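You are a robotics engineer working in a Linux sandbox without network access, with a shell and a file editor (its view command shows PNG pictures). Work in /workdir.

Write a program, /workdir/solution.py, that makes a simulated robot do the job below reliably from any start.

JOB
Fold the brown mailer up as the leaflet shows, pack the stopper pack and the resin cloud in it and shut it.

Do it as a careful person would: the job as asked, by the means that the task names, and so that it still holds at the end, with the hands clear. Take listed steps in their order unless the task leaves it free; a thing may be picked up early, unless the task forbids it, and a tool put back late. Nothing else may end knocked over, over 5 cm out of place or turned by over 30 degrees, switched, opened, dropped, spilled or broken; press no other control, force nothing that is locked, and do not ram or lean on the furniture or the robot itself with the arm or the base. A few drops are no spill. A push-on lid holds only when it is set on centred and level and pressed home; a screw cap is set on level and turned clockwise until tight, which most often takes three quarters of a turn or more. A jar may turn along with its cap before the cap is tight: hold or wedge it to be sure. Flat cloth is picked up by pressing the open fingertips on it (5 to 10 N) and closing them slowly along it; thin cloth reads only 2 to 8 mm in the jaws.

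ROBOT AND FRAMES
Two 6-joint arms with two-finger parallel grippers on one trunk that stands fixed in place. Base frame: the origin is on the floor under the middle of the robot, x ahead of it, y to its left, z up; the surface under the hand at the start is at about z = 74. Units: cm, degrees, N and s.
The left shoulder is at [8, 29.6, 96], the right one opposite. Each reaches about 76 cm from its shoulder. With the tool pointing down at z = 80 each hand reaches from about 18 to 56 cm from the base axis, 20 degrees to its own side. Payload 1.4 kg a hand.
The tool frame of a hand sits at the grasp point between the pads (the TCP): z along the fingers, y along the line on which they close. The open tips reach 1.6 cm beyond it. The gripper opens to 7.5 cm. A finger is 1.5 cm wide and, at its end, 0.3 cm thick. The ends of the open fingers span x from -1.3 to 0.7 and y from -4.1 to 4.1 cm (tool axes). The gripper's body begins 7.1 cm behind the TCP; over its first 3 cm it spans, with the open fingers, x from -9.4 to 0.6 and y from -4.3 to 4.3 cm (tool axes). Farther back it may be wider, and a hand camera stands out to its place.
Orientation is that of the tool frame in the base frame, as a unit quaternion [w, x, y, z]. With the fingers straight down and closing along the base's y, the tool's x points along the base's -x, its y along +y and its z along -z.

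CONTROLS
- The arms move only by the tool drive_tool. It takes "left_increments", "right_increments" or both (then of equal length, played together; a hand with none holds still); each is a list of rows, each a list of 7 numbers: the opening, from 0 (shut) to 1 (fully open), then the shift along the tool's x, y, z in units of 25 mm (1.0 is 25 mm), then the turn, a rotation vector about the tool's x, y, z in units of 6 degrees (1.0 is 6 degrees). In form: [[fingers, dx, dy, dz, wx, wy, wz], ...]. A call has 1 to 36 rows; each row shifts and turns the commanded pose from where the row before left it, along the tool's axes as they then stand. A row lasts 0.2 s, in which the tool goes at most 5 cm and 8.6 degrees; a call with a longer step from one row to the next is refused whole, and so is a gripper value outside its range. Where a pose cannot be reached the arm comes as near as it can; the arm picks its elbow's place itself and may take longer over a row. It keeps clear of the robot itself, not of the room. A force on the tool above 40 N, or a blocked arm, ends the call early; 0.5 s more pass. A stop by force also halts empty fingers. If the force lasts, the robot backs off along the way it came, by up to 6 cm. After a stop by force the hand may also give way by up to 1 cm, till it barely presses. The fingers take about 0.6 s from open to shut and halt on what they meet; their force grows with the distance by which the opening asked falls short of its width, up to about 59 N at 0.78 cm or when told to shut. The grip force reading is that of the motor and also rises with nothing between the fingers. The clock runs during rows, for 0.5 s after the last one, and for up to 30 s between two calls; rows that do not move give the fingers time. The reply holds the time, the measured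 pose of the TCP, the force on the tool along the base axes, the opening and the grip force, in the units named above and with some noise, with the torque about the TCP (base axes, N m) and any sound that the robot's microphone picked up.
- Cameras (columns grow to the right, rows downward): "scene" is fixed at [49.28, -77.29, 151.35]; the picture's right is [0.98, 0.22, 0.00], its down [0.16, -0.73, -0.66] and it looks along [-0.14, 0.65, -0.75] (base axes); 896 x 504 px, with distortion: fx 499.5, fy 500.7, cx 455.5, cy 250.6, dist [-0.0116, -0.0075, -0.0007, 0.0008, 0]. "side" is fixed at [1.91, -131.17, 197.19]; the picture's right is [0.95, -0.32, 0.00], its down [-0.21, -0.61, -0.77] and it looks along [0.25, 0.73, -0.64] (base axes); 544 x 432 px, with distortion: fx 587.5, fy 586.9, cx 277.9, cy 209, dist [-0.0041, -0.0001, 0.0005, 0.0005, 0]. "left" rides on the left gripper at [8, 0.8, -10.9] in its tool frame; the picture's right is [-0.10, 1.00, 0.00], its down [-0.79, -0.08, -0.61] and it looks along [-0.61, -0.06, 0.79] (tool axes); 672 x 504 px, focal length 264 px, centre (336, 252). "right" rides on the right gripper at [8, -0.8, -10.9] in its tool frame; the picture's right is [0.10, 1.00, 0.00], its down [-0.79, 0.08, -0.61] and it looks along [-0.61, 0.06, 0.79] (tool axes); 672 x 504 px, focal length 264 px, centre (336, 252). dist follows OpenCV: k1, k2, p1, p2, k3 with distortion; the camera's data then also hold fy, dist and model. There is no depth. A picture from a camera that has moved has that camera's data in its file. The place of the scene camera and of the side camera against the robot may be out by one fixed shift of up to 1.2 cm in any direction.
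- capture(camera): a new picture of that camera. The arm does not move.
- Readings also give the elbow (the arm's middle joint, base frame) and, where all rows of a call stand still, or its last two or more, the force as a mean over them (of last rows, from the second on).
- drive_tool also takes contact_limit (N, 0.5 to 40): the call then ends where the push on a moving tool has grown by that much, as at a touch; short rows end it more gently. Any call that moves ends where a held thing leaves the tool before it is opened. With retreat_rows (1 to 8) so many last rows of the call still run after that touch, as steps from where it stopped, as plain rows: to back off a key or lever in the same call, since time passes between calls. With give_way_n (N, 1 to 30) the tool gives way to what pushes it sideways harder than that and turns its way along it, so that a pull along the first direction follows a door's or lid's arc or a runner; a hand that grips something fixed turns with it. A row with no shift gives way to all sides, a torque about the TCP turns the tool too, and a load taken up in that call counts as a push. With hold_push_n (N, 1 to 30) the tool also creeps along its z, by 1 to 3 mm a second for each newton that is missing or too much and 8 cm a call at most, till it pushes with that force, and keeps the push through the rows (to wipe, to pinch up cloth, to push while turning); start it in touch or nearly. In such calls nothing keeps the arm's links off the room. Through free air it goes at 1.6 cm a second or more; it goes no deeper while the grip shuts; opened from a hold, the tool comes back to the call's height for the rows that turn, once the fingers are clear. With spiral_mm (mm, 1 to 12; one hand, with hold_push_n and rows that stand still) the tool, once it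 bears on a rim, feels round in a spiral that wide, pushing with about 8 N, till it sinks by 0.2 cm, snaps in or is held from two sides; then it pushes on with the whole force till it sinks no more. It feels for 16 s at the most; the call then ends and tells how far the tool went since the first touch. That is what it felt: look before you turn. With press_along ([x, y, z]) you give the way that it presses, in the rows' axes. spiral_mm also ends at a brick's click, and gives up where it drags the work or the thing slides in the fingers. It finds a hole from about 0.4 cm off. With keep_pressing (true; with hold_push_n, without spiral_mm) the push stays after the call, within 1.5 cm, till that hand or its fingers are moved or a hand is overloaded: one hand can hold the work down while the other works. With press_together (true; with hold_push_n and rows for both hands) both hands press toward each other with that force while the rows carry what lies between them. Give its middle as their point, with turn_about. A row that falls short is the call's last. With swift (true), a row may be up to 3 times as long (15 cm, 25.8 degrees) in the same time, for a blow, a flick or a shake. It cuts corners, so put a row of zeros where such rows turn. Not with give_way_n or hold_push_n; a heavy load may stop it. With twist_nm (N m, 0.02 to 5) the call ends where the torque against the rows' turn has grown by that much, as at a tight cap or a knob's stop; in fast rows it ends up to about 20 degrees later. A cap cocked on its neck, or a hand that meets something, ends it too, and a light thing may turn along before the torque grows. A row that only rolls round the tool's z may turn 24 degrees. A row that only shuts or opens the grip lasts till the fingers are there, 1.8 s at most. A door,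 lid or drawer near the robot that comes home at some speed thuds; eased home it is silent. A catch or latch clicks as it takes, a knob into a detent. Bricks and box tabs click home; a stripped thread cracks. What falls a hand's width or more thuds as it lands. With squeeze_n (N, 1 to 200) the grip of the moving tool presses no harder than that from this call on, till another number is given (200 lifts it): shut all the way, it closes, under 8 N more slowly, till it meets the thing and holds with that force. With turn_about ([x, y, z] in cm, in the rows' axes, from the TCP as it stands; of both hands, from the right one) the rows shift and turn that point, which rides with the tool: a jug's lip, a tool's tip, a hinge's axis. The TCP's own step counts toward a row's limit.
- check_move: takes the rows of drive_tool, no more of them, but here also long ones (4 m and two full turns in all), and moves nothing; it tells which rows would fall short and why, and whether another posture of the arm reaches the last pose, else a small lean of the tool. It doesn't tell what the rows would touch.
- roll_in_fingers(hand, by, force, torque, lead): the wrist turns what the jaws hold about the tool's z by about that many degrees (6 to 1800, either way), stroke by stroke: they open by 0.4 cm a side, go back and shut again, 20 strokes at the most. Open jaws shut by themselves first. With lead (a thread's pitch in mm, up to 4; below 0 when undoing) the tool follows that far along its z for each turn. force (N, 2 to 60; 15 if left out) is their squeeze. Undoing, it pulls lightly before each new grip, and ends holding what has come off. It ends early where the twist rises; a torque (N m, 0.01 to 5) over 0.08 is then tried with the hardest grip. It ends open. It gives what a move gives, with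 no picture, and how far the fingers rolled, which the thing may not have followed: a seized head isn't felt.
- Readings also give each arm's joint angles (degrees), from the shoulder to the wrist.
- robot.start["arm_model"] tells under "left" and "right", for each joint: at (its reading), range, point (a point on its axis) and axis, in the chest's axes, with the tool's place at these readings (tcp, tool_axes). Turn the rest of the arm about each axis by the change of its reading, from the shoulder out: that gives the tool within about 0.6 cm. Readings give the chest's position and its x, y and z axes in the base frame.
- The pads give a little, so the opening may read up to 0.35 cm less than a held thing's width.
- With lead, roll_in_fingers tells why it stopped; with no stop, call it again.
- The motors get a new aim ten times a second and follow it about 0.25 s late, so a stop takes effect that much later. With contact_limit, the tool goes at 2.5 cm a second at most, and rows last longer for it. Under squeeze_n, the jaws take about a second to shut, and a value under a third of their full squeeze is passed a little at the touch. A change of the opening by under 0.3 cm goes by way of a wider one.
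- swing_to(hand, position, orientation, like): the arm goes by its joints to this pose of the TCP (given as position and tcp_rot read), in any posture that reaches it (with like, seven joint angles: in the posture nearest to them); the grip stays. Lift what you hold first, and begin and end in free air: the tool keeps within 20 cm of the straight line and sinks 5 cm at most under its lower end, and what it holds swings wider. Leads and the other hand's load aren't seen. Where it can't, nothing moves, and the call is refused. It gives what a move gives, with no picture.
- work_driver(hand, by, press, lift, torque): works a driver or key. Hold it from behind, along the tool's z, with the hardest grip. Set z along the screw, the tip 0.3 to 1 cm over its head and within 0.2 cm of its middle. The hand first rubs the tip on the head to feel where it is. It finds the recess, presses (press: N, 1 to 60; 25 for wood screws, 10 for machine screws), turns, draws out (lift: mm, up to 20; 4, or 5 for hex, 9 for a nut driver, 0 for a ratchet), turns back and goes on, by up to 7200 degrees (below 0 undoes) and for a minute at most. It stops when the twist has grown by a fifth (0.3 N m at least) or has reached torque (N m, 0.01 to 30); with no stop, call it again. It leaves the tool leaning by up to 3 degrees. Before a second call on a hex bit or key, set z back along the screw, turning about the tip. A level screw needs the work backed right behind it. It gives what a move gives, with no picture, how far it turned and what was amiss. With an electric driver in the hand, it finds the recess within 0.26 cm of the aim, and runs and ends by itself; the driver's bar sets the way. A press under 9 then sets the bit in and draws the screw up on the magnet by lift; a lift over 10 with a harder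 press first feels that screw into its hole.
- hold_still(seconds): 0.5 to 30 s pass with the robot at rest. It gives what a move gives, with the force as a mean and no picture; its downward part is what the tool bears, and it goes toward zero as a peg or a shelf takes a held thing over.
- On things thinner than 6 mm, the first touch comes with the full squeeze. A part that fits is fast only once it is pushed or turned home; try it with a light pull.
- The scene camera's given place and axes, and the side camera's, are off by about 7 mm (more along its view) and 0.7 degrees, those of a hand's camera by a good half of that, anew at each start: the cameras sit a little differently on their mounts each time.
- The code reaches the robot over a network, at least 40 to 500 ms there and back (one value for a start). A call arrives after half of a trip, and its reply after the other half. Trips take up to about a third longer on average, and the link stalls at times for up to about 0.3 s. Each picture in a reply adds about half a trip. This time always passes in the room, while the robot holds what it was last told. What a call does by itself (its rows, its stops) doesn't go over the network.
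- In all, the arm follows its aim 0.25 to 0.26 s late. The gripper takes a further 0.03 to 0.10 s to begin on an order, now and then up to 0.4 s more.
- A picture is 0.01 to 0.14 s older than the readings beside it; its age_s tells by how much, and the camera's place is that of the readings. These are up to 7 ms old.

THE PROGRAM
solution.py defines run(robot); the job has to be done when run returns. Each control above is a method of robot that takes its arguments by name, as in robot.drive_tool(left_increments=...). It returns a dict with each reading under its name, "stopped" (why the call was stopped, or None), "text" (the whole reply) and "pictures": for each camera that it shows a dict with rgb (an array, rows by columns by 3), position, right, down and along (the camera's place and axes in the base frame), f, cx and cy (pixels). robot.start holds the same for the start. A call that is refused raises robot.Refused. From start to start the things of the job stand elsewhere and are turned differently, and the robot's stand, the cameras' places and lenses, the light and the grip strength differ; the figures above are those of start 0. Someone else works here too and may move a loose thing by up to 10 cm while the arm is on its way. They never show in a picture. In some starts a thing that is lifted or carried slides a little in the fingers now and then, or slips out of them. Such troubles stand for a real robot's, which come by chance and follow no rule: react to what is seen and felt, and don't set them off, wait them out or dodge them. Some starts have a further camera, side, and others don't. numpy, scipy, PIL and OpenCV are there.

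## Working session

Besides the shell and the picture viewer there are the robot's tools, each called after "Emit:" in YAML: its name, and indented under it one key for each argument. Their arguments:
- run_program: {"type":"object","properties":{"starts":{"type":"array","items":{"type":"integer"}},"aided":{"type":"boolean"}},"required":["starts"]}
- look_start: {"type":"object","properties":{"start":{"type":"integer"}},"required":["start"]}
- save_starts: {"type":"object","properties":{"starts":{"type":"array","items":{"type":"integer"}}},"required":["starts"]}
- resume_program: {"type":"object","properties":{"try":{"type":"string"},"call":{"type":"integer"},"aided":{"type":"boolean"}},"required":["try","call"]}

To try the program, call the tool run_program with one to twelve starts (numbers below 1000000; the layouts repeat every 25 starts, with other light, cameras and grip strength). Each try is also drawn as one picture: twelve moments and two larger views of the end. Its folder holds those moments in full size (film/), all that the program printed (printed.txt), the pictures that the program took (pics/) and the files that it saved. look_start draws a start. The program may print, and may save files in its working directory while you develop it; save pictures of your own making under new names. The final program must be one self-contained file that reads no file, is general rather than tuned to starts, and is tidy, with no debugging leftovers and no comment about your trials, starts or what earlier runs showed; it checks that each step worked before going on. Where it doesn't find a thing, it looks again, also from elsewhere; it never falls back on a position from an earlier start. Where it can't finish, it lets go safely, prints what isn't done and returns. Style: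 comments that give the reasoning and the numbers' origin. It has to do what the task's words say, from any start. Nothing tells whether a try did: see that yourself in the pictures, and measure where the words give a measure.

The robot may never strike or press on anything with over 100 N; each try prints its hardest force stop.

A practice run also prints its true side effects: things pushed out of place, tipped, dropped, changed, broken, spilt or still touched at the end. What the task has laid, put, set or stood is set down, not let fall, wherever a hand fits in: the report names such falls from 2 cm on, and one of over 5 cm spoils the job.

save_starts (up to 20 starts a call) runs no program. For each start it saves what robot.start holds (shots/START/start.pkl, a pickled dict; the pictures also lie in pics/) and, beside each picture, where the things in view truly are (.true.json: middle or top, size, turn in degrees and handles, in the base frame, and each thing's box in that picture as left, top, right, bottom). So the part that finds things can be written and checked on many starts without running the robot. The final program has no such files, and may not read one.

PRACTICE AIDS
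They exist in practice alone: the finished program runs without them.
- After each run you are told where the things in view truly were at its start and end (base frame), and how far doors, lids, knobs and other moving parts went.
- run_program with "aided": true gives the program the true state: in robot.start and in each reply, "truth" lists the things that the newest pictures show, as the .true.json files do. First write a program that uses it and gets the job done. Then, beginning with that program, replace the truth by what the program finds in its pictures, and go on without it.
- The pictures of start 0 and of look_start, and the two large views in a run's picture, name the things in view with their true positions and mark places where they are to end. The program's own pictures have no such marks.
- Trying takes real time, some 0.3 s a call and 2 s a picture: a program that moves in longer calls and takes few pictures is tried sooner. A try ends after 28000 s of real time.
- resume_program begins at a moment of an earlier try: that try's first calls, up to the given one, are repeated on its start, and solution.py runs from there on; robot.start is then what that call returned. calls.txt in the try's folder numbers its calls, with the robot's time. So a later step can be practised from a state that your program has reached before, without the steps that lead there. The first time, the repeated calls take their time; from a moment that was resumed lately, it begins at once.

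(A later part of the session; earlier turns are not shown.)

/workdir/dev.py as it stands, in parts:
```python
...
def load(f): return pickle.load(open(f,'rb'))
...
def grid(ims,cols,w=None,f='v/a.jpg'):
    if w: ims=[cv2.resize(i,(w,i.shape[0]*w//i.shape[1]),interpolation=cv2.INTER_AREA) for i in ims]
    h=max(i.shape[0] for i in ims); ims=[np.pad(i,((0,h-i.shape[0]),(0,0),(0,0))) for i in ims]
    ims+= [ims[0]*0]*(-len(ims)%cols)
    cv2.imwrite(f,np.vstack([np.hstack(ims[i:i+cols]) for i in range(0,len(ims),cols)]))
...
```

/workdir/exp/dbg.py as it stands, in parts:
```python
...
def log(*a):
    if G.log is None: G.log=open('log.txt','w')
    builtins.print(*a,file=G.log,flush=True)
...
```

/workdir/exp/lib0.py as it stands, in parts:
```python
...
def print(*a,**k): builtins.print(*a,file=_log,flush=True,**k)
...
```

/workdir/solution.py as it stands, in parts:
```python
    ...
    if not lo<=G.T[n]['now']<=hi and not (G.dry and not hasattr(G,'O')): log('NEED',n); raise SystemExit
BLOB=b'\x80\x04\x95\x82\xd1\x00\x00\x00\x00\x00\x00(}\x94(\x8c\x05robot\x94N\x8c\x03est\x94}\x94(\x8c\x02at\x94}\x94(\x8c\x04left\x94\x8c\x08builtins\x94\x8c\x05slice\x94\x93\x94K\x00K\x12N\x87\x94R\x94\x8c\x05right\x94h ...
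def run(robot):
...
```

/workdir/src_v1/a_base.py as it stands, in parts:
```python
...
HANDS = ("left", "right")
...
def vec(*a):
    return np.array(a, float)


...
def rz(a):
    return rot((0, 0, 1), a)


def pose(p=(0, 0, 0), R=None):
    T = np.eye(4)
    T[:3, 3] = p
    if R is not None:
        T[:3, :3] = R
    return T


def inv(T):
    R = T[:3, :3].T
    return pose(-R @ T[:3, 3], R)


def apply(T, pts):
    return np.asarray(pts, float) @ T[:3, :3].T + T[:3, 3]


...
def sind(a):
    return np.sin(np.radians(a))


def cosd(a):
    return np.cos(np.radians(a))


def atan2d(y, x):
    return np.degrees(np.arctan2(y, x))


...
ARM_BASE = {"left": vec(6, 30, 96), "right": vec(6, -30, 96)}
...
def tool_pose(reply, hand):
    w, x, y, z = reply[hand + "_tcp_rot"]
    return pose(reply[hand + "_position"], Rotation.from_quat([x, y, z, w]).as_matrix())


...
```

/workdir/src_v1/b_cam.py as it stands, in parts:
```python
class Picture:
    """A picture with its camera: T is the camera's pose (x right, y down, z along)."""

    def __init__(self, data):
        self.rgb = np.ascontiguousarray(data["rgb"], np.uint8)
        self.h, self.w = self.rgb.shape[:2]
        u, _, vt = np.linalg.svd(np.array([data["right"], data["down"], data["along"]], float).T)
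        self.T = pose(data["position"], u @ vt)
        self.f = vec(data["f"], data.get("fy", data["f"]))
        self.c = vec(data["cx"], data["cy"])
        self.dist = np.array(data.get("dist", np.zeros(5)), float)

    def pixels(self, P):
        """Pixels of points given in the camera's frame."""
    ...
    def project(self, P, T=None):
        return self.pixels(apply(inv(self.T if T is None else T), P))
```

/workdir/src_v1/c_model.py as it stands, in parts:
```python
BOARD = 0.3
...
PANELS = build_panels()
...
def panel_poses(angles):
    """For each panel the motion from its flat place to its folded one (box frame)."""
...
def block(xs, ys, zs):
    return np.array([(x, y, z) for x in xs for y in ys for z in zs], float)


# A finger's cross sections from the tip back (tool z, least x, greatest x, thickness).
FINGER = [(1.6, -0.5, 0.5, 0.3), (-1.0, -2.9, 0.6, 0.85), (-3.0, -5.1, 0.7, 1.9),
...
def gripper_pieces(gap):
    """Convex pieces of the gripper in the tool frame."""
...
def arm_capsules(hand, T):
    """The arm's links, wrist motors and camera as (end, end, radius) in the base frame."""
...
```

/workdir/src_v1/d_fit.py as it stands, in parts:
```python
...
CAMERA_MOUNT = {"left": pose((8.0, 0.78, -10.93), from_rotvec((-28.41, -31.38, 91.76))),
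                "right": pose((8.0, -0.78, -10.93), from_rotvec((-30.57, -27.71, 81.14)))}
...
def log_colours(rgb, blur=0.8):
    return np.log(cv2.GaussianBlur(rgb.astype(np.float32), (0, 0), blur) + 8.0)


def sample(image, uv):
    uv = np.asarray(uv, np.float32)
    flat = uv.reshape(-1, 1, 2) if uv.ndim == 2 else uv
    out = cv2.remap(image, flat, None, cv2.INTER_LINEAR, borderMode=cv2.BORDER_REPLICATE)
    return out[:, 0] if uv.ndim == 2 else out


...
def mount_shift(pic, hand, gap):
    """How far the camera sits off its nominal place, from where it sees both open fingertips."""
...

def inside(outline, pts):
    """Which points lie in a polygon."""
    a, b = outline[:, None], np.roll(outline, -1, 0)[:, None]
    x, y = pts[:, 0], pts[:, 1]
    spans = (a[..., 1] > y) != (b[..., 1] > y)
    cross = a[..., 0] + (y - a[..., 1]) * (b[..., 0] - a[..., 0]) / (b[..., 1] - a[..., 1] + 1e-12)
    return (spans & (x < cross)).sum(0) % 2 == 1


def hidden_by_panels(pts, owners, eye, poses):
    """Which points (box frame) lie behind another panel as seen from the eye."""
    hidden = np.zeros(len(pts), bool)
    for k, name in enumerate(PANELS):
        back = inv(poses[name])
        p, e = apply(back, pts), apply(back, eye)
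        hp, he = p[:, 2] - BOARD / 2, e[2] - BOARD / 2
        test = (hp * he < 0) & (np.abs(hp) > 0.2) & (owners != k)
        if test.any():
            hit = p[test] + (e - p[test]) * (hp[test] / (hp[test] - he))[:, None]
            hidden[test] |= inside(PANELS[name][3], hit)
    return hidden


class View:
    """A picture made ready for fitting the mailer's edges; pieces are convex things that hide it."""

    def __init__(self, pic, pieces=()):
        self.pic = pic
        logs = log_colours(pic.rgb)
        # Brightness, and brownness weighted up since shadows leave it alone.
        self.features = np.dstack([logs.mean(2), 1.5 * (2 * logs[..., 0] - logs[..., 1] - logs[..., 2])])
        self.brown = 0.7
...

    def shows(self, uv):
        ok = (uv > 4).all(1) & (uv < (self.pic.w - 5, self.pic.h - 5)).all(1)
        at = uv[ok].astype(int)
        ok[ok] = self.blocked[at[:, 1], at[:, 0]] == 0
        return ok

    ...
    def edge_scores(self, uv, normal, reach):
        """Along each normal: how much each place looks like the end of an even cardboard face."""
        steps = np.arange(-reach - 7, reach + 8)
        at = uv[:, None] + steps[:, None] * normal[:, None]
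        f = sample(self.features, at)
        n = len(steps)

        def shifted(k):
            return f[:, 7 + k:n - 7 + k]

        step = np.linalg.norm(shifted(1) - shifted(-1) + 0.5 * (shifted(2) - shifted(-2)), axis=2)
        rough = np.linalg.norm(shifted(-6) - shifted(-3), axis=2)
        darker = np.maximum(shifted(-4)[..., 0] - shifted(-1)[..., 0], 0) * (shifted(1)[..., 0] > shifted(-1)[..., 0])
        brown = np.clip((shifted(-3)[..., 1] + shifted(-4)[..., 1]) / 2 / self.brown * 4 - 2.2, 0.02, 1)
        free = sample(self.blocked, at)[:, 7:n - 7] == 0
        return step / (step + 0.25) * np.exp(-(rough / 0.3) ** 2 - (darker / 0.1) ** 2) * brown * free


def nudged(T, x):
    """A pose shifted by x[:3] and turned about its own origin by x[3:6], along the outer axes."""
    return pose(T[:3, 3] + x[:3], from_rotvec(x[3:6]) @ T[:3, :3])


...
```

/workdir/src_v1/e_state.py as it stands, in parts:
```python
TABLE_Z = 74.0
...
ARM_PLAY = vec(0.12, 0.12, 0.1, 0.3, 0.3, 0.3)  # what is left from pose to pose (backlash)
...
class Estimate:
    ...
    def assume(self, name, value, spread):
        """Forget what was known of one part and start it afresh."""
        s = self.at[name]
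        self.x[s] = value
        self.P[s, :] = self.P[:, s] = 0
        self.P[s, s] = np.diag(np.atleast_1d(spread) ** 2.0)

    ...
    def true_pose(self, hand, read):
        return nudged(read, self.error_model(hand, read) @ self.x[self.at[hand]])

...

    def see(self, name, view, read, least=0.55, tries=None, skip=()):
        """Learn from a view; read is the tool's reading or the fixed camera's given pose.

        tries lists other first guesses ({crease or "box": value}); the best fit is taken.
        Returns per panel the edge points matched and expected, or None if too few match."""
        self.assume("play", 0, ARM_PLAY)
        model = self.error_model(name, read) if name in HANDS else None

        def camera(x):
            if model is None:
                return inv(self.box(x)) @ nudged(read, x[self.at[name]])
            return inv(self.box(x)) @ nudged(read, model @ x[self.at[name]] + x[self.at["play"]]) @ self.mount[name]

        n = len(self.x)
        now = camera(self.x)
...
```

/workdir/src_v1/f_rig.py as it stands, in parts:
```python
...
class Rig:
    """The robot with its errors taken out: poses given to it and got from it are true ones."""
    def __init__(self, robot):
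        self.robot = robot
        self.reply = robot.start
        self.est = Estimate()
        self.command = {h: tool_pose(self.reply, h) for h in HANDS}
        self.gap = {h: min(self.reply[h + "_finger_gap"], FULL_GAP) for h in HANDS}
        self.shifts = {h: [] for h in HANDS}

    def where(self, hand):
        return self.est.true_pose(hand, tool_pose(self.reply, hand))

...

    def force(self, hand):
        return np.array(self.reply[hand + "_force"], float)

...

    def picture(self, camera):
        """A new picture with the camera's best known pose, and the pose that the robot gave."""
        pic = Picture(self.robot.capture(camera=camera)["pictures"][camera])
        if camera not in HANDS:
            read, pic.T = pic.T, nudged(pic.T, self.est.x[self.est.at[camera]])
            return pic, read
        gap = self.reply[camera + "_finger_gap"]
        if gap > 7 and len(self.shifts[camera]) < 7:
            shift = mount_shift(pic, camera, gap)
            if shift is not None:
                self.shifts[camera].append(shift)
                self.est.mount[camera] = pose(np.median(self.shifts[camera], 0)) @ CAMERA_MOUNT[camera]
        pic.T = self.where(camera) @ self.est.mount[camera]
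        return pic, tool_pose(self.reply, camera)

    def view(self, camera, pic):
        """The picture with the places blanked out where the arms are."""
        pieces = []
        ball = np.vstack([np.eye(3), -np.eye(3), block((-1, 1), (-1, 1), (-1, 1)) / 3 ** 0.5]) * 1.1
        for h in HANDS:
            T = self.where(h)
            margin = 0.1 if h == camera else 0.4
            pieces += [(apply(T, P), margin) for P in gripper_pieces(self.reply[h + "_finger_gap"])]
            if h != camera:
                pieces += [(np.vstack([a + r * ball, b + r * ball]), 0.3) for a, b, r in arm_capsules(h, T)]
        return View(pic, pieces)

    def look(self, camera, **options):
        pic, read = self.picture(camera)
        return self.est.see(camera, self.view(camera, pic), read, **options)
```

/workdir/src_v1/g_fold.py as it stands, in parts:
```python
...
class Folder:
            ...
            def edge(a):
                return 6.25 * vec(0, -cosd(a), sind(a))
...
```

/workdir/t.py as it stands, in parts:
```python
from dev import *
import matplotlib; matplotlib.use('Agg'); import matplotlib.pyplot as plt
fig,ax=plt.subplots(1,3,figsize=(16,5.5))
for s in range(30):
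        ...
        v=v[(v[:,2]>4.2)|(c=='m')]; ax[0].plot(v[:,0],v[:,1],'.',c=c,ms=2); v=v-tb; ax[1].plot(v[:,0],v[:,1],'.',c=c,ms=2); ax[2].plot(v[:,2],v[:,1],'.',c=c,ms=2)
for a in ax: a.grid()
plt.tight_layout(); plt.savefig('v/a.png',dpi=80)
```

View /workdir/v/a.png

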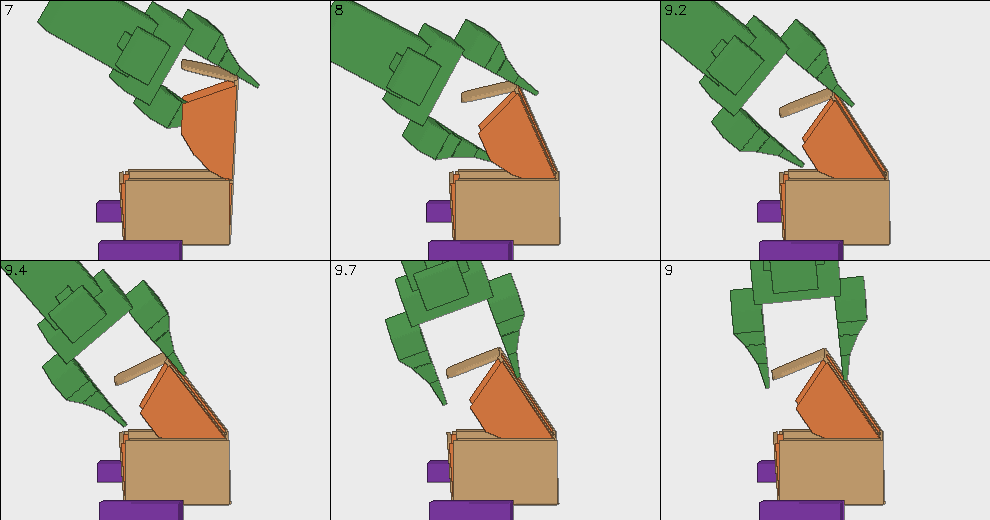

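```bash
cd /workdir && python3 - <<'EOF'
s=open('t.py').read()
s=s.replace("import matplotlib; matplotlib.use('Agg'); import matplotlib.pyplot as plt\nfig,ax=plt.subplots(1,3,figsize=(16,5.5))",'''
class A:
    def __init__(s):
        s.im=np.full((400,400,3),255,np.uint8); s.im[::50]=s.im[:,::50]=220; s.im[200]=s.im[:,200]=s.im[:,0]=100
    def plot(s,x,y,_,c,ms):
        for a,b in zip(x,y): cv2.circle(s.im,(int(200+200*a),int(200-200*b)),1,{'brown':(20,70,160),'y':(0,190,190),'m':(200,0,200),'c':(220,160,0),'k':(0,0,0)}[c],-1)
ax=[A(),A(),A()]''').replace("for a in ax: a.grid()\nplt.tight_layout(); plt.savefig('v/a.png',dpi=80)","cv2.imwrite('v/a.png',np.hstack([a.im for a in ax]))")
open('t.py','w').write(s)
EOF
python3 t.py | tr -d "',"
```

```text
0 (stop 36 -31 92) (resi 40 46 -17)
1 (stop 34 -16 65) (resi 37 38 119)
2 (stop 42 -37 175) (resi 41 30 -33)
3 (stop 54 7 42) (resi 15 50 -90)
4 (stop 38 -26 -40) (resi 50 21 58)
5 (stop 39 -39 -58) (resi 41 35 -106) (leaf 63 -31 -102)
6 (stop 49 -21 -112) (resi 52 38 126)
7 (stop 37 -33 -101) (resi 37 35 94)
8 (stop 35 -33 92) (resi 45 32 169)
9 (stop 39 -24 158) (resi 64 38 -139)
10 (stop 50 -28 -59) (resi 41 33 -148)
11 (stop 40 -30 90) (resi 40 32 -162)
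12 (stop 51 -16 36) (resi 42 35 140)
13 (stop 43 -23 -6) (resi 70 22 56)
14 (stop 37 -14 -17) (resi 64 35 73)
15 (stop 44 -23 85) (resi 51 46 49)
16 (stop 42 -23 38) (resi 60 48 44)
17 (stop 39 -24 109) (resi 38 33 -162)
18 (stop 51 -35 27) (resi 54 34 156)
19 (stop 66 14 109) (resi 20 53 -164)
20 (stop 54 -6 179) (resi 20 46 -151)
21 (stop 42 -22 73) (resi 54 42 175)
22 (stop 50 -30 129) (resi 43 32 -140)
23 (stop 44 -30 86) (resi 41 27 -55)
24 (stop 48 4 -137) (resi 15 56 50)
```

View /workdir/v/a.png

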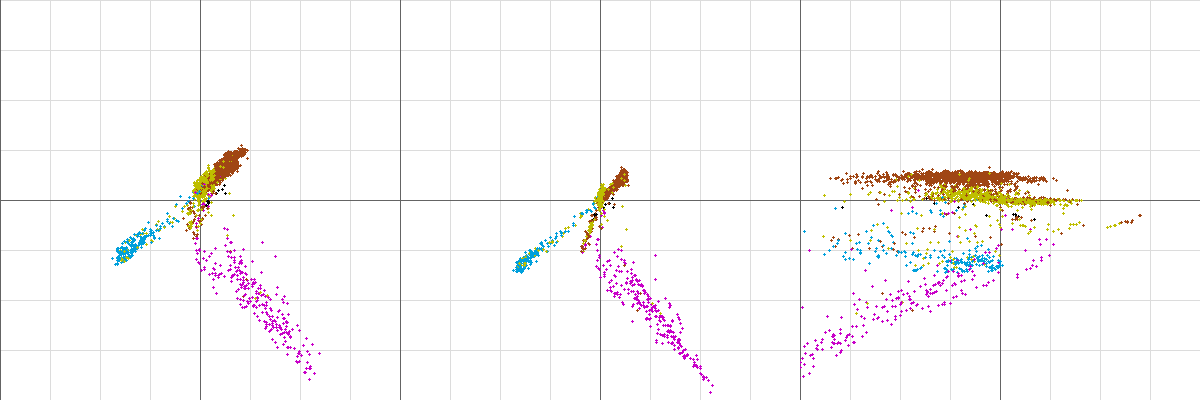

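```bash
cd /workdir && git init -q 2>/dev/null; mv src/g_fold.py src/j_fold.py && python3 - <<'EOF'
s=open('src/d_fit.py').read()
a=s.index('class View:'); b=s.index('    def shows(')
new='''def chroma(rgb, blur):
    """Red against green, green against blue, and brightness, all as logarithms."""
    logs = log_colours(rgb, blur)
    return logs[..., 0] - logs[..., 1], logs[..., 1] - logs[..., 2], logs.mean(2)


def table_tint(pictures):
    """The table's chroma in one camera: a common one with the card's, 0.11 redder and yellower, beside it."""
    counts = 0
    for pic in pictures:
        red, yellow, light = chroma(pic.rgb, 1.5)
        use = light > np.percentile(light, 90) - 0.6
        counts += np.histogram2d(red[use], yellow[use], 70, [(-0.2, 0.5)] * 2)[0]
    counts = cv2.GaussianBlur(counts, (0, 0), 1.2)
    pairs = counts[:-11, :-11] * counts[11:, 11:]
    return (np.array(np.unravel_index(pairs.argmax(), pairs.shape)) + 0.5) / 100 - 0.2


class View:
    """A picture made ready for finding things; pieces are the convex parts of the robot that hide them."""

    def __init__(self, pic, tint, pieces):
        self.pic, self.tint = pic, tint
        red, yellow, light = chroma(pic.rgb, 0.8)
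        # Brightness, and brownness weighted up since shadows leave it alone (table 0, card 0.5).
        self.features = np.dstack([light, 3 * (red - tint[0]) + 1.5 * (yellow - tint[1])]).astype(np.float32)
        self.blocked = np.zeros((pic.h, pic.w), np.uint8)
        for piece, margin in pieces:
            P = apply(inv(pic.T), piece)
            if P[:, 2].max() > 1.0:
                hull = cv2.convexHull(pic.pixels(P).astype(np.int32))
                cv2.fillConvexPoly(self.blocked, hull, 1)
                width = 2 * margin * pic.f[0] / max(P[:, 2].mean(), 5.0)
                cv2.polylines(self.blocked, [hull], True, 1, int(width) + 4)

    def coloured(self, kind):
        """Where the picture has the colour of the table, the card or one of the items."""
        red, yellow, light = chroma(self.pic.rgb, 1.5 if kind in ("table", "card") else 0.8)
        red, yellow, light = red - self.tint[0], yellow - self.tint[1], light - np.percentile(light, 90)
        if kind == "table":
            return (np.abs(red) < 0.055) & (yellow > -0.055) & (yellow < 0.16) & (light > -0.9)
        if kind == "card":
            return (red > 0.055) & (red < 0.3) & (np.abs(yellow - red) < 0.1) & (light > -1.3)
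        if kind == "resin cloud":
            return (red < -0.2) & (yellow < -0.1) & (light > -1.3)
        return (yellow < -0.2) & (red > 0.07 + 0.35 * yellow) & (red - yellow > np.clip(-0.6 * light, 0, 0.55))

'''
s=s[:a]+new+s[b:]
s=s.replace("/ 2 / self.brown * 4 - 2.2, 0.02, 1)","* 2.85 - 1.05, 0.02, 1)")
open('src/d_fit.py','w').write(s)

s=open('src/b_cam.py').read()
s+='''
    def on_plane(self, uv, z):
        """Where the rays through pixels meet a level plane."""
        K = np.array([[self.f[0], 0, self.c[0] - 0.5], [0, self.f[1], self.c[1] - 0.5], [0, 0, 1]])
        xy = cv2.undistortPoints(np.asarray(uv, float).reshape(-1, 1, 2), K, self.dist)[:, 0]
        rays = np.c_[xy, np.ones(len(xy))] @ self.T[:3, :3].T
        return (self.T[:3, 3] + rays * (z - self.T[2, 3]) / np.minimum(rays[:, 2:], -1e-3))[:, :2]
'''
open('src/b_cam.py','w').write(s)

s=open('src/f_rig.py').read()
a=s.index('    def picture(')
s=s[:a]+'''    def picture(self, camera):
        """A new picture, which keeps its camera's name and the robot's readings."""
        pic = Picture(camera, self.robot.capture(camera=camera)["pictures"][camera], self.reply)
        if camera in HANDS and self.opening(camera) > 7 and len(self.shifts[camera]) < 7:
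            shift = mount_shift(pic, camera, self.opening(camera))
            if shift is not None:
                self.shifts[camera].append(shift)
                self.est.mount[camera] = pose(np.median(self.shifts[camera], 0)) @ CAMERA_MOUNT[camera]
        return pic

    def view(self, pic):
        """A picture with its camera's best known pose, and blanked out where the arms were."""
        pieces = []
        ball = np.vstack([np.eye(3), -np.eye(3), block((-1, 1), (-1, 1), (-1, 1)) / 3 ** 0.5]) * 1.1
        for h in HANDS:
            T = self.est.true_pose(h, tool_pose(pic.readings, h))
            margin = 0.1 if h == pic.camera else 0.4
            pieces += [(apply(T, P), margin) for P in gripper_pieces(pic.readings[h + "_finger_gap"])]
            if h == pic.camera:
                pic.T = T @ self.est.mount[h]
            else:
                pieces += [(np.vstack([a + r * ball, b + r * ball]), 0.3) for a, b, r in arm_capsules(h, T)]
        if pic.camera not in HANDS:
            pic.T = nudged(pic.read, self.est.x[self.est.at[pic.camera]])
        return View(pic, self.tints[pic.camera], pieces)

    def look(self, camera, **options):
        return self.est.see(self.view(self.picture(camera)), **options)
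'''
s=s.replace("        self.shifts = {h: [] for h in HANDS}\n","        self.shifts = {h: [] for h in HANDS}\n        self.tints = {}\n")
s=s.replace("    def force(self","    def opening(self, hand):\n        return self.reply[hand + \"_finger_gap\"]\n\n    def force(self")
open('src/f_rig.py','w').write(s)

s=open('src/b_cam.py').read()
s=s.replace("    def __init__(self, data):\n","    def __init__(self, camera, data, readings):\n        self.camera, self.readings = camera, readings\n")
s=s.replace('''        self.f = vec''','''        self.read = tool_pose(readings, camera) if camera in HANDS else self.T
        self.f = vec''')
open('src/b_cam.py','w').write(s)
s=open('src/e_state.py').read()
s=s.replace('''def see(self, name, view, read, least=0.55, tries=None, skip=()):
        """Learn from a view; read is the tool's reading or the fixed camera's given pose.
''','''def see(self, view, least=0.55, tries=None, skip=()):
        """Learn from a view.
''').replace('''        self.assume("play", 0, ARM_PLAY)
''','''        name, read = view.pic.camera, view.pic.read
        self.assume("play", 0, ARM_PLAY)
''')
open('src/e_state.py','w').write(s)
EOF
cat > src/g_find.py <<'EOF'


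ITEMS = {"stopper pack": vec(8.0, 4.5, 2.0), "resin cloud": vec(8.2, 4.8, 1.8)}  # length, width, height


def flat_pose(x, y, yaw):
    return pose((x, y, TABLE_Z), rz(yaw))


def yaw_of(T):
    return atan2d(T[1, 0], T[0, 0])


def placed(spots, pts):
    """Box-frame points in the base frame, for each spot (x, y, yaw)."""
    x, y, yaw = np.asarray(spots, float).T[..., None]
    c, s = cosd(yaw), sind(yaw)
    u, v, z = np.asarray(pts, float).T
    return np.stack([x + c * u - s * v, y + s * u + c * v, TABLE_Z + z + 0 * x], -1)


def search_mailer(views, angles, spots):
    """The spot, near one of those given, at which most of the mailer falls on card colour in all views."""
    pts = surface_points(angles)
    evidence = [cv2.GaussianBlur((2 * v.coloured("card") - 1).astype(np.float32) * (v.blocked == 0), (0, 0), 2)
                for v in views]
    for image in evidence:
        image[[0, -1]] = image[:, [0, -1]] = 0

    def scores(spots):
        P = placed(spots, pts)
        return sum(sample(image, v.pic.project(P)).mean(1) for v, image in zip(views, evidence))

    best = spots[np.argsort(-scores(spots))[:8]]
    for size in (1, 0.5, 0.25):
        near = (best[:, None] + size * block((-2, 0, 2), (-2, 0, 2), (-7, 0, 7))).reshape(-1, 3)
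        best = near[np.argsort(-scores(near))[:8]]
    return flat_pose(*best[0])


def spot_item(view, name):
    """An item's pose on the table (x along its length) and how well its size fits, or None."""
    length, width, height = ITEMS[name]
    mask = cv2.morphologyEx(view.coloured(name).astype(np.uint8), cv2.MORPH_OPEN, np.ones((3, 3)))
    mask = cv2.morphologyEx(mask, cv2.MORPH_CLOSE, np.ones((7, 7)))
    found = []
    for contour in cv2.findContours(mask, cv2.RETR_EXTERNAL, cv2.CHAIN_APPROX_NONE)[0]:
        if cv2.contourArea(contour) < 60 or view.shows(contour[:, 0]).mean() < 0.9:
            continue
        # The outline takes in the sides too; the footprint is what it covers at both top and bottom.
        hull = cv2.convexHull(contour)[:, 0]
        area, foot = cv2.intersectConvexConvex(
            *(cv2.convexHull(view.pic.on_plane(hull, TABLE_Z + z).astype(np.float32)) for z in (0.1, height)))
        if area < 10:
            continue
        foot = foot[:, 0].astype(float)
        yaw = min(range(180), key=lambda a: np.ptp(foot @ (-sind(a), cosd(a))))
        local = foot @ rz(yaw)[:2, :2]
        middle = rz(yaw)[:2, :2] @ (local.min(0) + local.max(0)) / 2
        misfit = np.abs(np.log(np.ptp(local, axis=0) / (length, width))).max()
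        if misfit < 0.3 and min(np.linalg.norm(middle - ARM_BASE[h][:2]) for h in HANDS) < 80:
            found.append((flat_pose(*middle, yaw), misfit))
    return min(found, key=lambda f: f[1], default=None)


class Table:
    """A map of the table in cells of 1 cm: its front edge, and how far each place is from other things."""

    ORIGIN, SHAPE = vec(-10, -70), (115, 165)

    def __init__(self, views, own):
        """own lists points of the mailer and the items, which are no obstacles."""
        self.cells = np.dstack(np.indices(self.SHAPE)) + self.ORIGIN
        P = np.dstack([self.cells, np.full(self.SHAPE, TABLE_Z)]).reshape(-1, 3)
        seen, bare = np.zeros((2, len(P)))
        for view in views:
            uv = view.pic.project(P)
            ok = view.shows(uv)
            seen += ok
            bare += ok & (sample(view.coloured("table").astype(np.float32), uv) > 0.5)
        bare = cv2.medianBlur((bare > 0.4 * seen).reshape(self.SHAPE).astype(np.uint8), 3)
        covered = np.zeros(self.SHAPE, np.uint8)
        covered[self.index(own)] = 1
        covered = cv2.dilate(covered, np.ones((5, 5)))
        labels = cv2.connectedComponents(bare | covered, connectivity=4)[1]
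        top = labels == np.bincount(labels[covered > 0]).argmax()
        # The front edge is the line with most bare table behind it and most of anything else before it.
        sign = np.where(top, 1.0, -1.0) * (covered == 0) * (seen > 0).reshape(self.SHAPE)
        lines = []
        for azimuth in range(-70, 71):
            depth = np.clip(self.cells @ (cosd(azimuth), sind(azimuth)), 0, 70).astype(int)
            steps = np.convolve(np.bincount(depth.ravel(), sign.ravel()), [1] * 4 + [-1] * 4, "same")[12:55]
            lines.append((steps.max(), azimuth, 12 + steps.argmax()))
        _, self.azimuth, self.edge = max(lines)
        free = (top | (self.depth(self.cells) < 3)).astype(np.uint8)
        free = cv2.morphologyEx(free, cv2.MORPH_CLOSE, np.ones((3, 3)))
        self.distance = cv2.distanceTransform(free, cv2.DIST_L2, 5) - cv2.distanceTransform(1 - free, cv2.DIST_L2, 5)

    def index(self, P):
        at = np.clip(np.round(np.asarray(P)[..., :2] - self.ORIGIN), 0, np.subtract(self.SHAPE, 1)).astype(int)
        return at[..., 0], at[..., 1]

    def depth(self, P):
        """How far points lie behind the front edge."""
        return np.asarray(P)[..., :2] @ (cosd(self.azimuth), sind(self.azimuth)) - self.edge

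    def clearance(self, P):
        return self.distance[self.index(P)]
EOF
python3 - <<'EOF'
s=open('/workdir/src/c_model.py').read()
s=s.replace('''# A finger's cross''','''def inside(outline, pts):
    """Which points lie in a polygon."""
    a, b = outline[:, None], np.roll(outline, -1, 0)[:, None]
    x, y = pts[:, 0], pts[:, 1]
    spans = (a[..., 1] > y) != (b[..., 1] > y)
    cross = a[..., 0] + (y - a[..., 1]) * (b[..., 0] - a[..., 0]) / (b[..., 1] - a[..., 1] + 1e-12)
    return (spans & (x < cross)).sum(0) % 2 == 1


def surface_points(angles):
    """Points 2 cm apart all over the mailer (box frame)."""
    flat = block(range(-21, 22, 2), np.arange(-10.7, 27, 1.95), (BOARD / 2,))
    return np.vstack([apply(T, flat[inside(PANELS[name][3], flat)]) for name, T in panel_poses(angles).items()])


# A finger's cross''')
open('/workdir/src/c_model.py','w').write(s)
s=open('/workdir/src/d_fit.py').read()
a=s.index('def inside('); b=s.index('def hidden_by_panels')
open('/workdir/src/d_fit.py','w').write(s[:a]+s[b:])
EOF
cat > t.py <<'EOF'
from dev import *
ims=[]
class R: pass
for s in range(30):
    st=load(f'shots/{s}/start.pkl'); T={}
    for f in glob.glob(f'shots/{s}/pics/*.true.json'): T.update({t['name']:t for t in json.load(open(f))['things']})
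    R.start=st; rig=Rig(R); pics=[Picture(c,st['pictures'][c],st) for c in ('scene','left','right')]
    rig.tints={p.camera:table_tint([p]) for p in pics}; V=[rig.view(p) for p in pics]
    t0=time.time(); B=search_mailer(V,{},block(range(22,66,4),range(-26,52,4),range(-180,180,15)))
    def err(B,t,m=360): return f"{np.linalg.norm(B[:2,3]-t['centre'][:2]):.1f}/{(yaw_of(B)-t['yaw']+m/2)%m-m/2:.0f}"
    o=f"{s} {err(B,T['brown mailer'])}"; own=[apply(B,surface_points({}))]
    for n in ITEMS:
        F=[spot_item(v,n) for v in V]; o+=' | '+' '.join('-' if f is None else err(f[0],T[n],180) for f in F)
        own+=[apply(f[0],block((-3,0,3),(-1.5,1.5),(0,))) for f in F if f]
    tb=Table(V,np.vstack(own)); print(o,'edge',tb.azimuth,tb.edge)
    im=np.dstack([np.clip(tb.distance*12+60,0,255)*(tb.distance>0)]*3).astype(np.uint8); im[abs(tb.depth(tb.cells))<.6]=(0,0,255); im[tb.index(np.vstack(own))]=(0,120,0)
    ims.append(cv2.resize(im[::-1,::-1],None,fx=1.5,fy=1.5)); cv2.putText(ims[-1],str(s),(3,14),0,.5,(0,255,255))
grid(ims,6); print(time.time()-t0)
EOF
python3 t.py
```

```text
0 0.2/1 | 0.3/0 - 4.1/-2 | 0.9/2 1.0/1 - edge 0 28
1 1.1/2 | - - 1.5/1 | - 1.4/-3 - edge 1 22
2 0.4/0 | 0.3/-1 - 1.1/1 | - 1.2/0 - edge 0 33
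3 0.7/-0 | 1.3/-1 0.6/-2 1.8/-1 | 1.4/0 0.3/-1 - edge 46 32
4 0.5/2 | 0.8/0 1.2/1 1.3/-2 | 1.3/1 - - edge -1 22
5 0.4/1 | 1.0/1 - 2.0/-2 | 1.0/3 1.3/0 - edge -1 27
6 1.2/-0 | 0.3/1 1.0/-6 - | - - - edge -3 32
7 0.7/2 | 1.6/0 - 0.5/1 | 2.4/-2 1.3/2 - edge 0 27
8 0.4/-1 | 1.0/0 - 1.9/-4 | 1.3/1 1.8/0 2.4/-4 edge 0 27
9 2.1/-1 | 2.0/-4 - 1.5/1 | 3.0/1 - 8.7/1 edge 3 31
10 1.5/1 | 1.7/-1 5.2/-3 - | 2.3/-1 2.1/-1 - edge 2 31
11 1.5/1 | - 3.7/-2 - | - 1.5/-4 - edge -28 41
12 0.1/1 | - 1.4/5 - | - 1.4/1 - edge 1 32
13 1.5/-0 | 2.0/0 1.6/-2 0.7/-3 | 2.2/3 - - edge -3 37
14 1.8/1 | 2.9/1 - - | 4.5/2 - - edge -1 32
15 1.3/0 | 1.8/1 - - | - 2.2/0 1.8/3 edge -1 27
16 0.2/1 | 0.3/0 - 2.2/-5 | 0.2/-2 - - edge -2 31
17 0.8/-3 | 2.2/0 - - | - 1.7/-1 - edge -1 26
18 1.1/0 | 1.9/0 2.0/-5 - | - - 2.9/-5 edge -2 33
19 1.8/-0 | 1.4/-1 - - | 1.6/1 - - edge 46 37
20 0.4/0 | 0.1/1 1.7/-5 - | 0.7/-1 - - edge 45 27
21 0.9/-1 | 0.8/0 3.8/0 - | 1.5/2 - 4.0/3 edge 0 28
22 1.5/0 | 0.8/0 4.0/1 - | - 1.5/0 3.2/1 edge 2 28
23 2.2/3 | 1.2/0 4.8/2 - | - 2.2/2 9.6/-5 edge 0 22
24 2.6/2 | 2.2/1 2.0/1 1.3/-2 | 3.1/1 - - edge 44 27
25 1.9/2 | - - - | - 1.9/1 - edge 0 29
26 1.1/-1 | - - 1.0/0 | - 1.6/-2 - edge -1 22
27 1.2/-0 | 0.4/0 - 0.3/2 | 1.2/1 2.4/0 - edge -1 32
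28 1.6/0 | 2.1/1 - 3.2/-1 | 4.5/-1 - - edge 45 33
29 0.8/2 | - 1.0/1 1.3/-2 | - - 4.4/-2 edge -1 21
0.820145845413208
```

View /workdir/v/a.jpg

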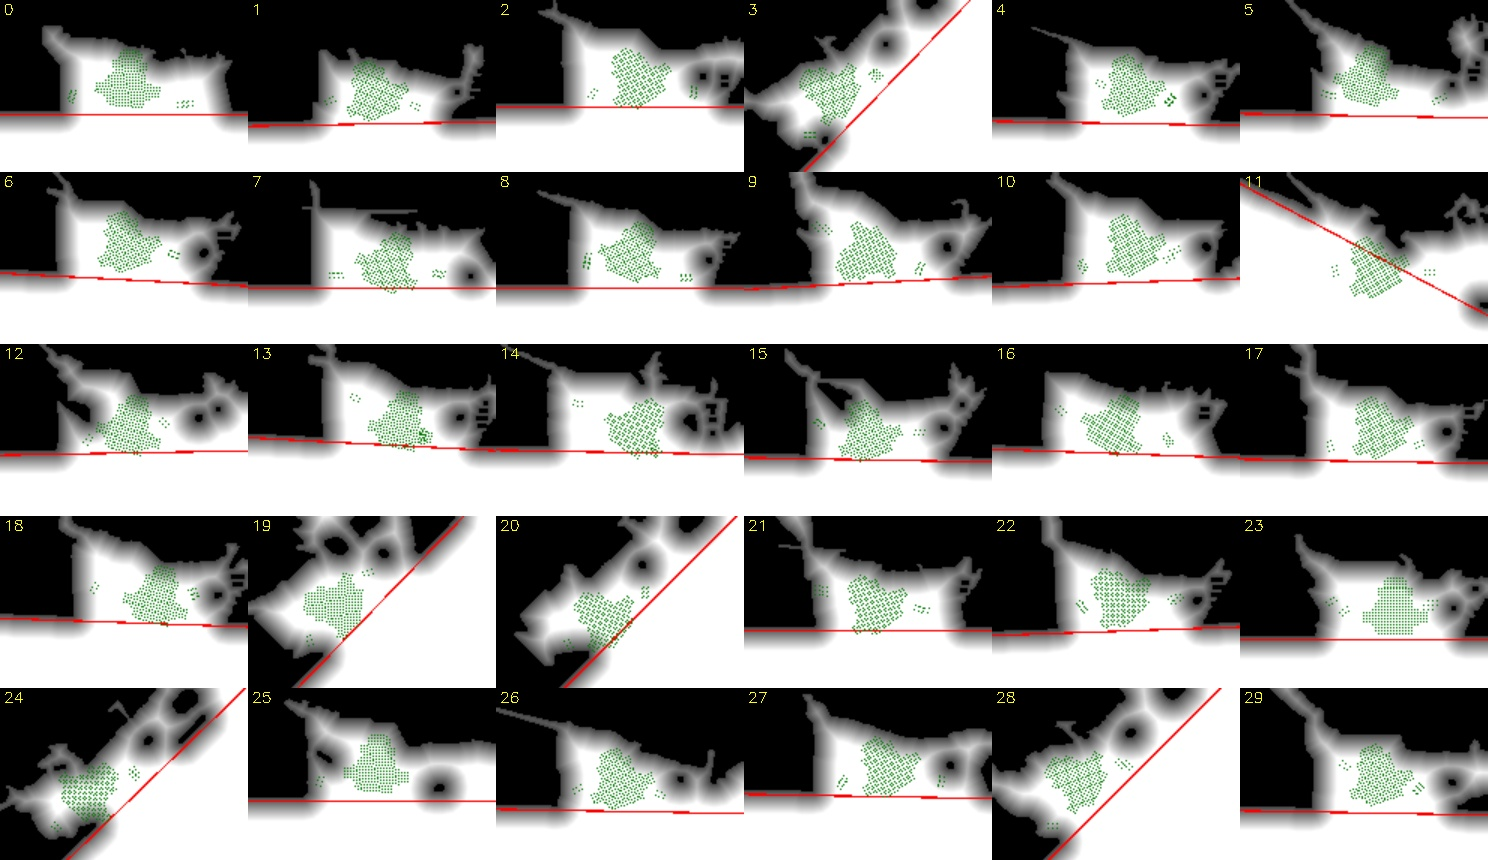

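```bash
cd /workdir && grep -v '^BLOB' runs/041_start15/solution.py | awk '/^def run\(/,0' | cut -c1-260; grep -A14 'def back_grip\|def take_back' runs/041_start15/solution.py | cut -c1-200 | head -40; ./lg runs/035_start15 | cut -c1-190 | head -48
```

```text
def run(robot):
    rig=Rig(Spy(robot)); j=Folder(rig); restore(j,BLOB); h='right'; G.strict=False
    rig.est.assume_box(true_box(),.1,1)
    upright = facing(lean(90, 28), (0, -1, 0))
    def at(u,z,gap,tilt=0,v=0):
        point = TIP + (0, -gap / 2 * np.sign(upright[0, 1]), 0); G.pt[h]=point
        return j.put(h, tip_at((u,v,z), ry(tilt) @ upright, point)), gap
    rig.move({h:[at(6.5,9,3.5),at(6.5,2.8,3.5)]},1); tell()
    rig.move({h:[at(8.0,2.8,1.6,-6)]},.5); tell()
    rig.move({h:(None,0)},settle=4,squeeze_n=6); tell()
    for z in (2.2,1.6,1.0):
        rig.move({h:[at(8.1,z,1.3,-6)[0]]},.3); tell()
    rig.move({h:(None,0)},settle=4,squeeze_n=20); tell()
    rig.move({h:[at(8.1,.3,1.3,-6)[0]]},.3); tell()
    rig.move({h:[(None,3),at(7,9,3)]},1,squeeze_n=200); rig.picture(h); tell()
    rig.move({h:[at(4,6,7.5,-25)]},1); rig.picture(h); tell()
    checkpoint(j,'s')

107 l [-9.07 -11.15 5.79] e [-0.07 -0.15 -0.21] F [3 0 1] g 3.0
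108 fit left 234 258 back=25 backEL=-2 front=19 frontEL=-2 | [43.0, 12.4, 74.2] -66.0 0 back?25 front=21
!! close 109 -0.7
109 l [-5.73 -9.19 1.54] e [-0.23 -0.07 -0.11] F [-1 -1 4] g 3.0 | [43.0, 12.4, 74.2] -66.0 0
!! close 111 0.1
111 l [-5.69 -8.1 2.93] e [-0.19 -0.05 -0.19] F [2 1 -2] g 0.25 | [43.0, 12.4, 74.3] -66.0 1 front=44
!! close 113 1.3
113 r [18.64 -3.45 2.77] e [0.01 0.12 -0.15] F [1 7 -3] g 0.0
!! close 114 1.3
114 l [-5.3 -4.78 4.45] e [0.2 0.37 0.15] F [-1 -3 2] g 0.25 | [43.7, 12.4, 74.4] -66.0 3 front=84
116 l [-5.73 -6.18 4.35] e [0.27 0.45 0.05] F [3 5 0] g 0.25
117 l [-5.37 -1.76 2.85] e [0.13 0.07 0.2 ] F [-2 -3 8] g 0.25 | [42.3, 13.5, 74.2] -56.0 1 front=140 frontEL=-5 frontER=-5
120 l [-5.41 -5.24 4.25] e [0.09 -0.09 -0.05] F [1 0 1] g 0.25
121 l [-3.1 -5.06 4.37] e [0.1 0.07 0.07] F [-3 0 2] g 0.25
122 r [19.08 -2.83 1.58] e [0.08 0.17 0.18] F [0 -1 3] g 0.0
123 r [19.16 -3.24 -0.32] e [-0.34 1.36 1.04] F [-1 -6 13] g 0.0
124 l [-5.59 -6.35 10.03] e [-0.09 -0.14 -0.21] F [0 0 -2] g 2.96
125 l [-17.14 1.98 9.96] e [-0.14 -0.02 -0.04] F [1 -5 -1] g 2.96
126 fit left 273 284 back=25 backEL=-2 front=84 frontEL=-2 | [43.1, 10.7, 74.2] -64.0 0 front=84
CHECKPOINT f call 126 clock 215.8
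127 l [-14.43 8.77 5.03] e [-0.23 0.06 0.05] F [-1 -1 2] g 4.54
128 fit left 209 221 back=25 backEL=-1 front=83 frontEL=-2 | [43.1, 10.7, 74.2] -64.0 0
129 l [-10.86 7.89 2.65] e [-0.22 -0.13 -0.01] F [0 2 0] g 4.54 | [43.1, 10.7, 74.2] -64.0 0
131 l [-10.72 7.9 2.69] e [-0.08 -0.11 0.03] F [0 4 1] g 0.21 | [43.3, 10.9, 74.3] -64.0 1 backEL=26 wingL=17
133 l [-11.09 4.75 3.62] e [-0.19 -0.13 -0.17] F [2 3 -3] g 0.21 | [43.0, 10.8, 74.3] -63.0 1 back=93
135 l [-11.09 3.45 3.39] e [-0.21 -0.12 -0.06] F [2 2 2] g 0.21 | [43.0, 10.8, 74.3] -63.0 1 back=118 backEL=-7
137 l [-11.02 2.58 2.86] e [-0.16 -0.02 0.05] F [-6 2 5] g 0.21 | [43.0, 10.8, 74.3] -63.0 1 backEL=-10 backER=-5 wingL=-5
140 l [-11.05 5.61 3.58] e [-0.16 -0.06 -0.19] F [-2 -6 2] g 0.21
141 l [-16.13 5.6 5.44] e [-0.24 -0.19 -0.33] F [1 -1 -3] g 3.0 | [43.2, 10.8, 74.2] -64.0 0 back?80
CHECKPOINT b call 142 clock 256.7
143 l [-17.13 0.02 9.81] e [-0.13 0.02 -0.19] F [0 4 -1] g 3.0
144 l [-8.74 -6.3 9.12] e [-0.24 -0.08 -0.11] F [-3 -2 2] g 3.51
145 fit left 208 229 back=79 backEL=-1 front=83 frontEL=-2 | [43.2, 10.8, 74.2] -64.0 0
146 l [-5.66 -5.19 4.28] e [-0.16 -0.04 -0.02] F [-2 -3 1] g 0.25
147 r [25.06 -20.27 11.76] e [0.13 0.38 -0.03] F [1 5 0] g 0.0
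148 l [-2.69 -1.86 4.39] e [-0. 0.03 0.09] F [-3 -3 3] g 0.25
149 r [17.51 -3.84 6.61] e [0.13 0.13 -0.07] F [0 -1 2] g 0.0
150 fit right 222 242 back=79 backEL=-1 front=90 frontEL=-2 | [43.7, 5.6, 74.2] -105.0 0 front=90
CHECKPOINT c call 150 clock 269.7
151 r [11.79 -6.89 2.72] e [0.03 -0.05 0.06] F [5 -3 4] g 0.0
152 r [11.54 -3.65 2.72] e [0.1 -0.64 0.06] F [4 -6 2] g 0.0 | [44.3, 5.7, 74.2] -105.0 0 back=78 frontER=32
154 r [9.27 -1.86 2.54] e [0.38 -0.06 -0.12] F [5 -4 2] g 0.0 | [44.3, 5.7, 74.2] -105.0 0 frontER=88
156 r [7.53 -2.11 2.61] e [0.33 0.13 -0.05] F [3 -1 2] g 0.0 | [44.0, 5.8, 74.2] -105.0 0 frontER=121
158 r [6.38 -3.07 2.58] e [0.25 0.14 -0.08] F [4 1 1] g 0.0 | [44.0, 5.8, 74.2] -105.0 0 frontER=150
161 r [14.55 -0.85 2.62] e [-0.07 0.26 -0.03] F [-2 2 -2] g 0.0 | [44.0, 5.8, 74.2] -105.0 0 frontER=87
CHECKPOINT e call 162 clock 287.4
```

```bash
cd /workdir && for r in 036 037 038 039 040; do grep -v '^BLOB' runs/${r}_start15/solution.py | awk '/^def run\(/,0' | cut -c1-230 | tail -n +3; echo --; done; grep -h 'def ' runs/03[6-9]_start15/solution.py runs/040_start15/solution.py | sort -u | grep -i 'back\|ear'
```

```text
    if BLOB is None:
        rig.move({'left':j.put('left',tip_at((17,-6,12),facing(lean(175,40),(1,0,0))))},4); j.take_front('left')
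        rig.move({'right':j.put('right',tip_at((17,-4,7),facing(lean(175,40),(1,0,0))))},4)
    j.ear('right','back'); j.ear('right','front'); checkpoint(j,'e2')
    j.side_wall('right'); checkpoint(j,'s')
--
    if BLOB is None:
        rig.move({'left':j.put('left',tip_at((17,-6,12),facing(lean(175,40),(1,0,0))))},4); j.take_front('left')
        rig.move({'right':j.put('right',tip_at((17,-4,7),facing(lean(175,40),(1,0,0))))},4)
    j.ear('right','back'); j.ear('right','front'); checkpoint(j,'e2')
    j.side_wall('right'); checkpoint(j,'s')
--
    rig.move({'right':pose(3*UP)@rig.where('right')})
    j.roll_wall('right'); checkpoint(j,'s')
--
    upright = facing(lean(90, 28), (0, -1, 0))
    def at(u,z,gap,tilt=0,v=0):
        point = TIP + (0, -gap / 2 * np.sign(upright[0, 1]), 0); G.pt[h]=point
        return j.put(h, tip_at((u,v,z), ry(tilt) @ upright, point)), gap
    rig.move({h:[at(4.5,7,5),at(4.8,3.2,4.7)]},1); tell()
    rig.move({h:[at(6,2.4,3.5),at(7,1.8,2.3)]},.6); rig.picture(h); tell()
    rig.move({h:[at(7.6,1.2,1.6),at(7.9,.6,1.2)]},.4); rig.picture(h); tell()
    rig.move({h:[at(8.1,.6,1.0,-5)]},.4); rig.picture(h); tell()
    rig.move({h:(None,0)},settle=3,squeeze_n=200); rig.picture(h); tell()
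    rig.move({h:[(None,3),at(7,9,3)]},1); rig.picture(h); tell()
--
    upright = facing(lean(90, 28), (0, -1, 0))
    def ear(a,out=0,bent=5):
        T = tip_at((10.9 + out, 8.8 + 0.4 * out, 0.15), facing((-cosd(33), -sind(33), 0), (0, -1, 0)))
        return j.put('left', turned("back_earR", {"back": a, "back_earR": bent}) @ T)
    def at(u,z,gap,tilt=0,v=0):
        point = TIP + (0, -gap / 2 * np.sign(upright[0, 1]), 0); G.pt[h]=point
        return j.put(h, tip_at((u,v,z), ry(tilt) @ upright, point)), gap
    rig.move({h:pose((-3,-5,5))@rig.where(h)})
    j.carry('left',pose((42,3,74),rz(-88)),33)
    rig.move({'left':[(None,3.5),j.put('left',j.wall_grip(90,33,7)),(ear(67,6,20),5)]},2); rig.picture('left')
    rig.move({'left':[ear(67),(None,0)]},1.5); rig.picture('left'); tell()
    checkpoint(j,'l')
    rig.move({h:[at(4.5,9,5),at(4.8,3.2,4.7)]},1); tell()
    for b in (78,84,90):
        rig.move({'left':[ear(b)]},1); tell()
        rig.move({h:[at(6,2.4,3.5),at(7,1.8,2.3)]},.6); tell()
        rig.move({h:[at(7.6,1.7,1.6),at(7.9,1.6,1.2)]},.4); tell()
        rig.move({h:(None,0)},settle=3,squeeze_n=200); rig.picture(h); tell()
        rig.move({h:[at(6,2.4,3.5)]},1); tell()
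    rig.move({h:[at(7,9,3)]},1); rig.picture(h); rig.picture('scene'); tell()
    checkpoint(j,'s')
--
        def scoop(a, gap, back=0, under=0):
    def back_wall(self, hand):
    def ear(a,out=0,bent=5):
    def ear(self, hand, wall):
    def wall_grip(self, a=90, tilt=20, back=0, gap=0):
def self_clearance(poses):
```

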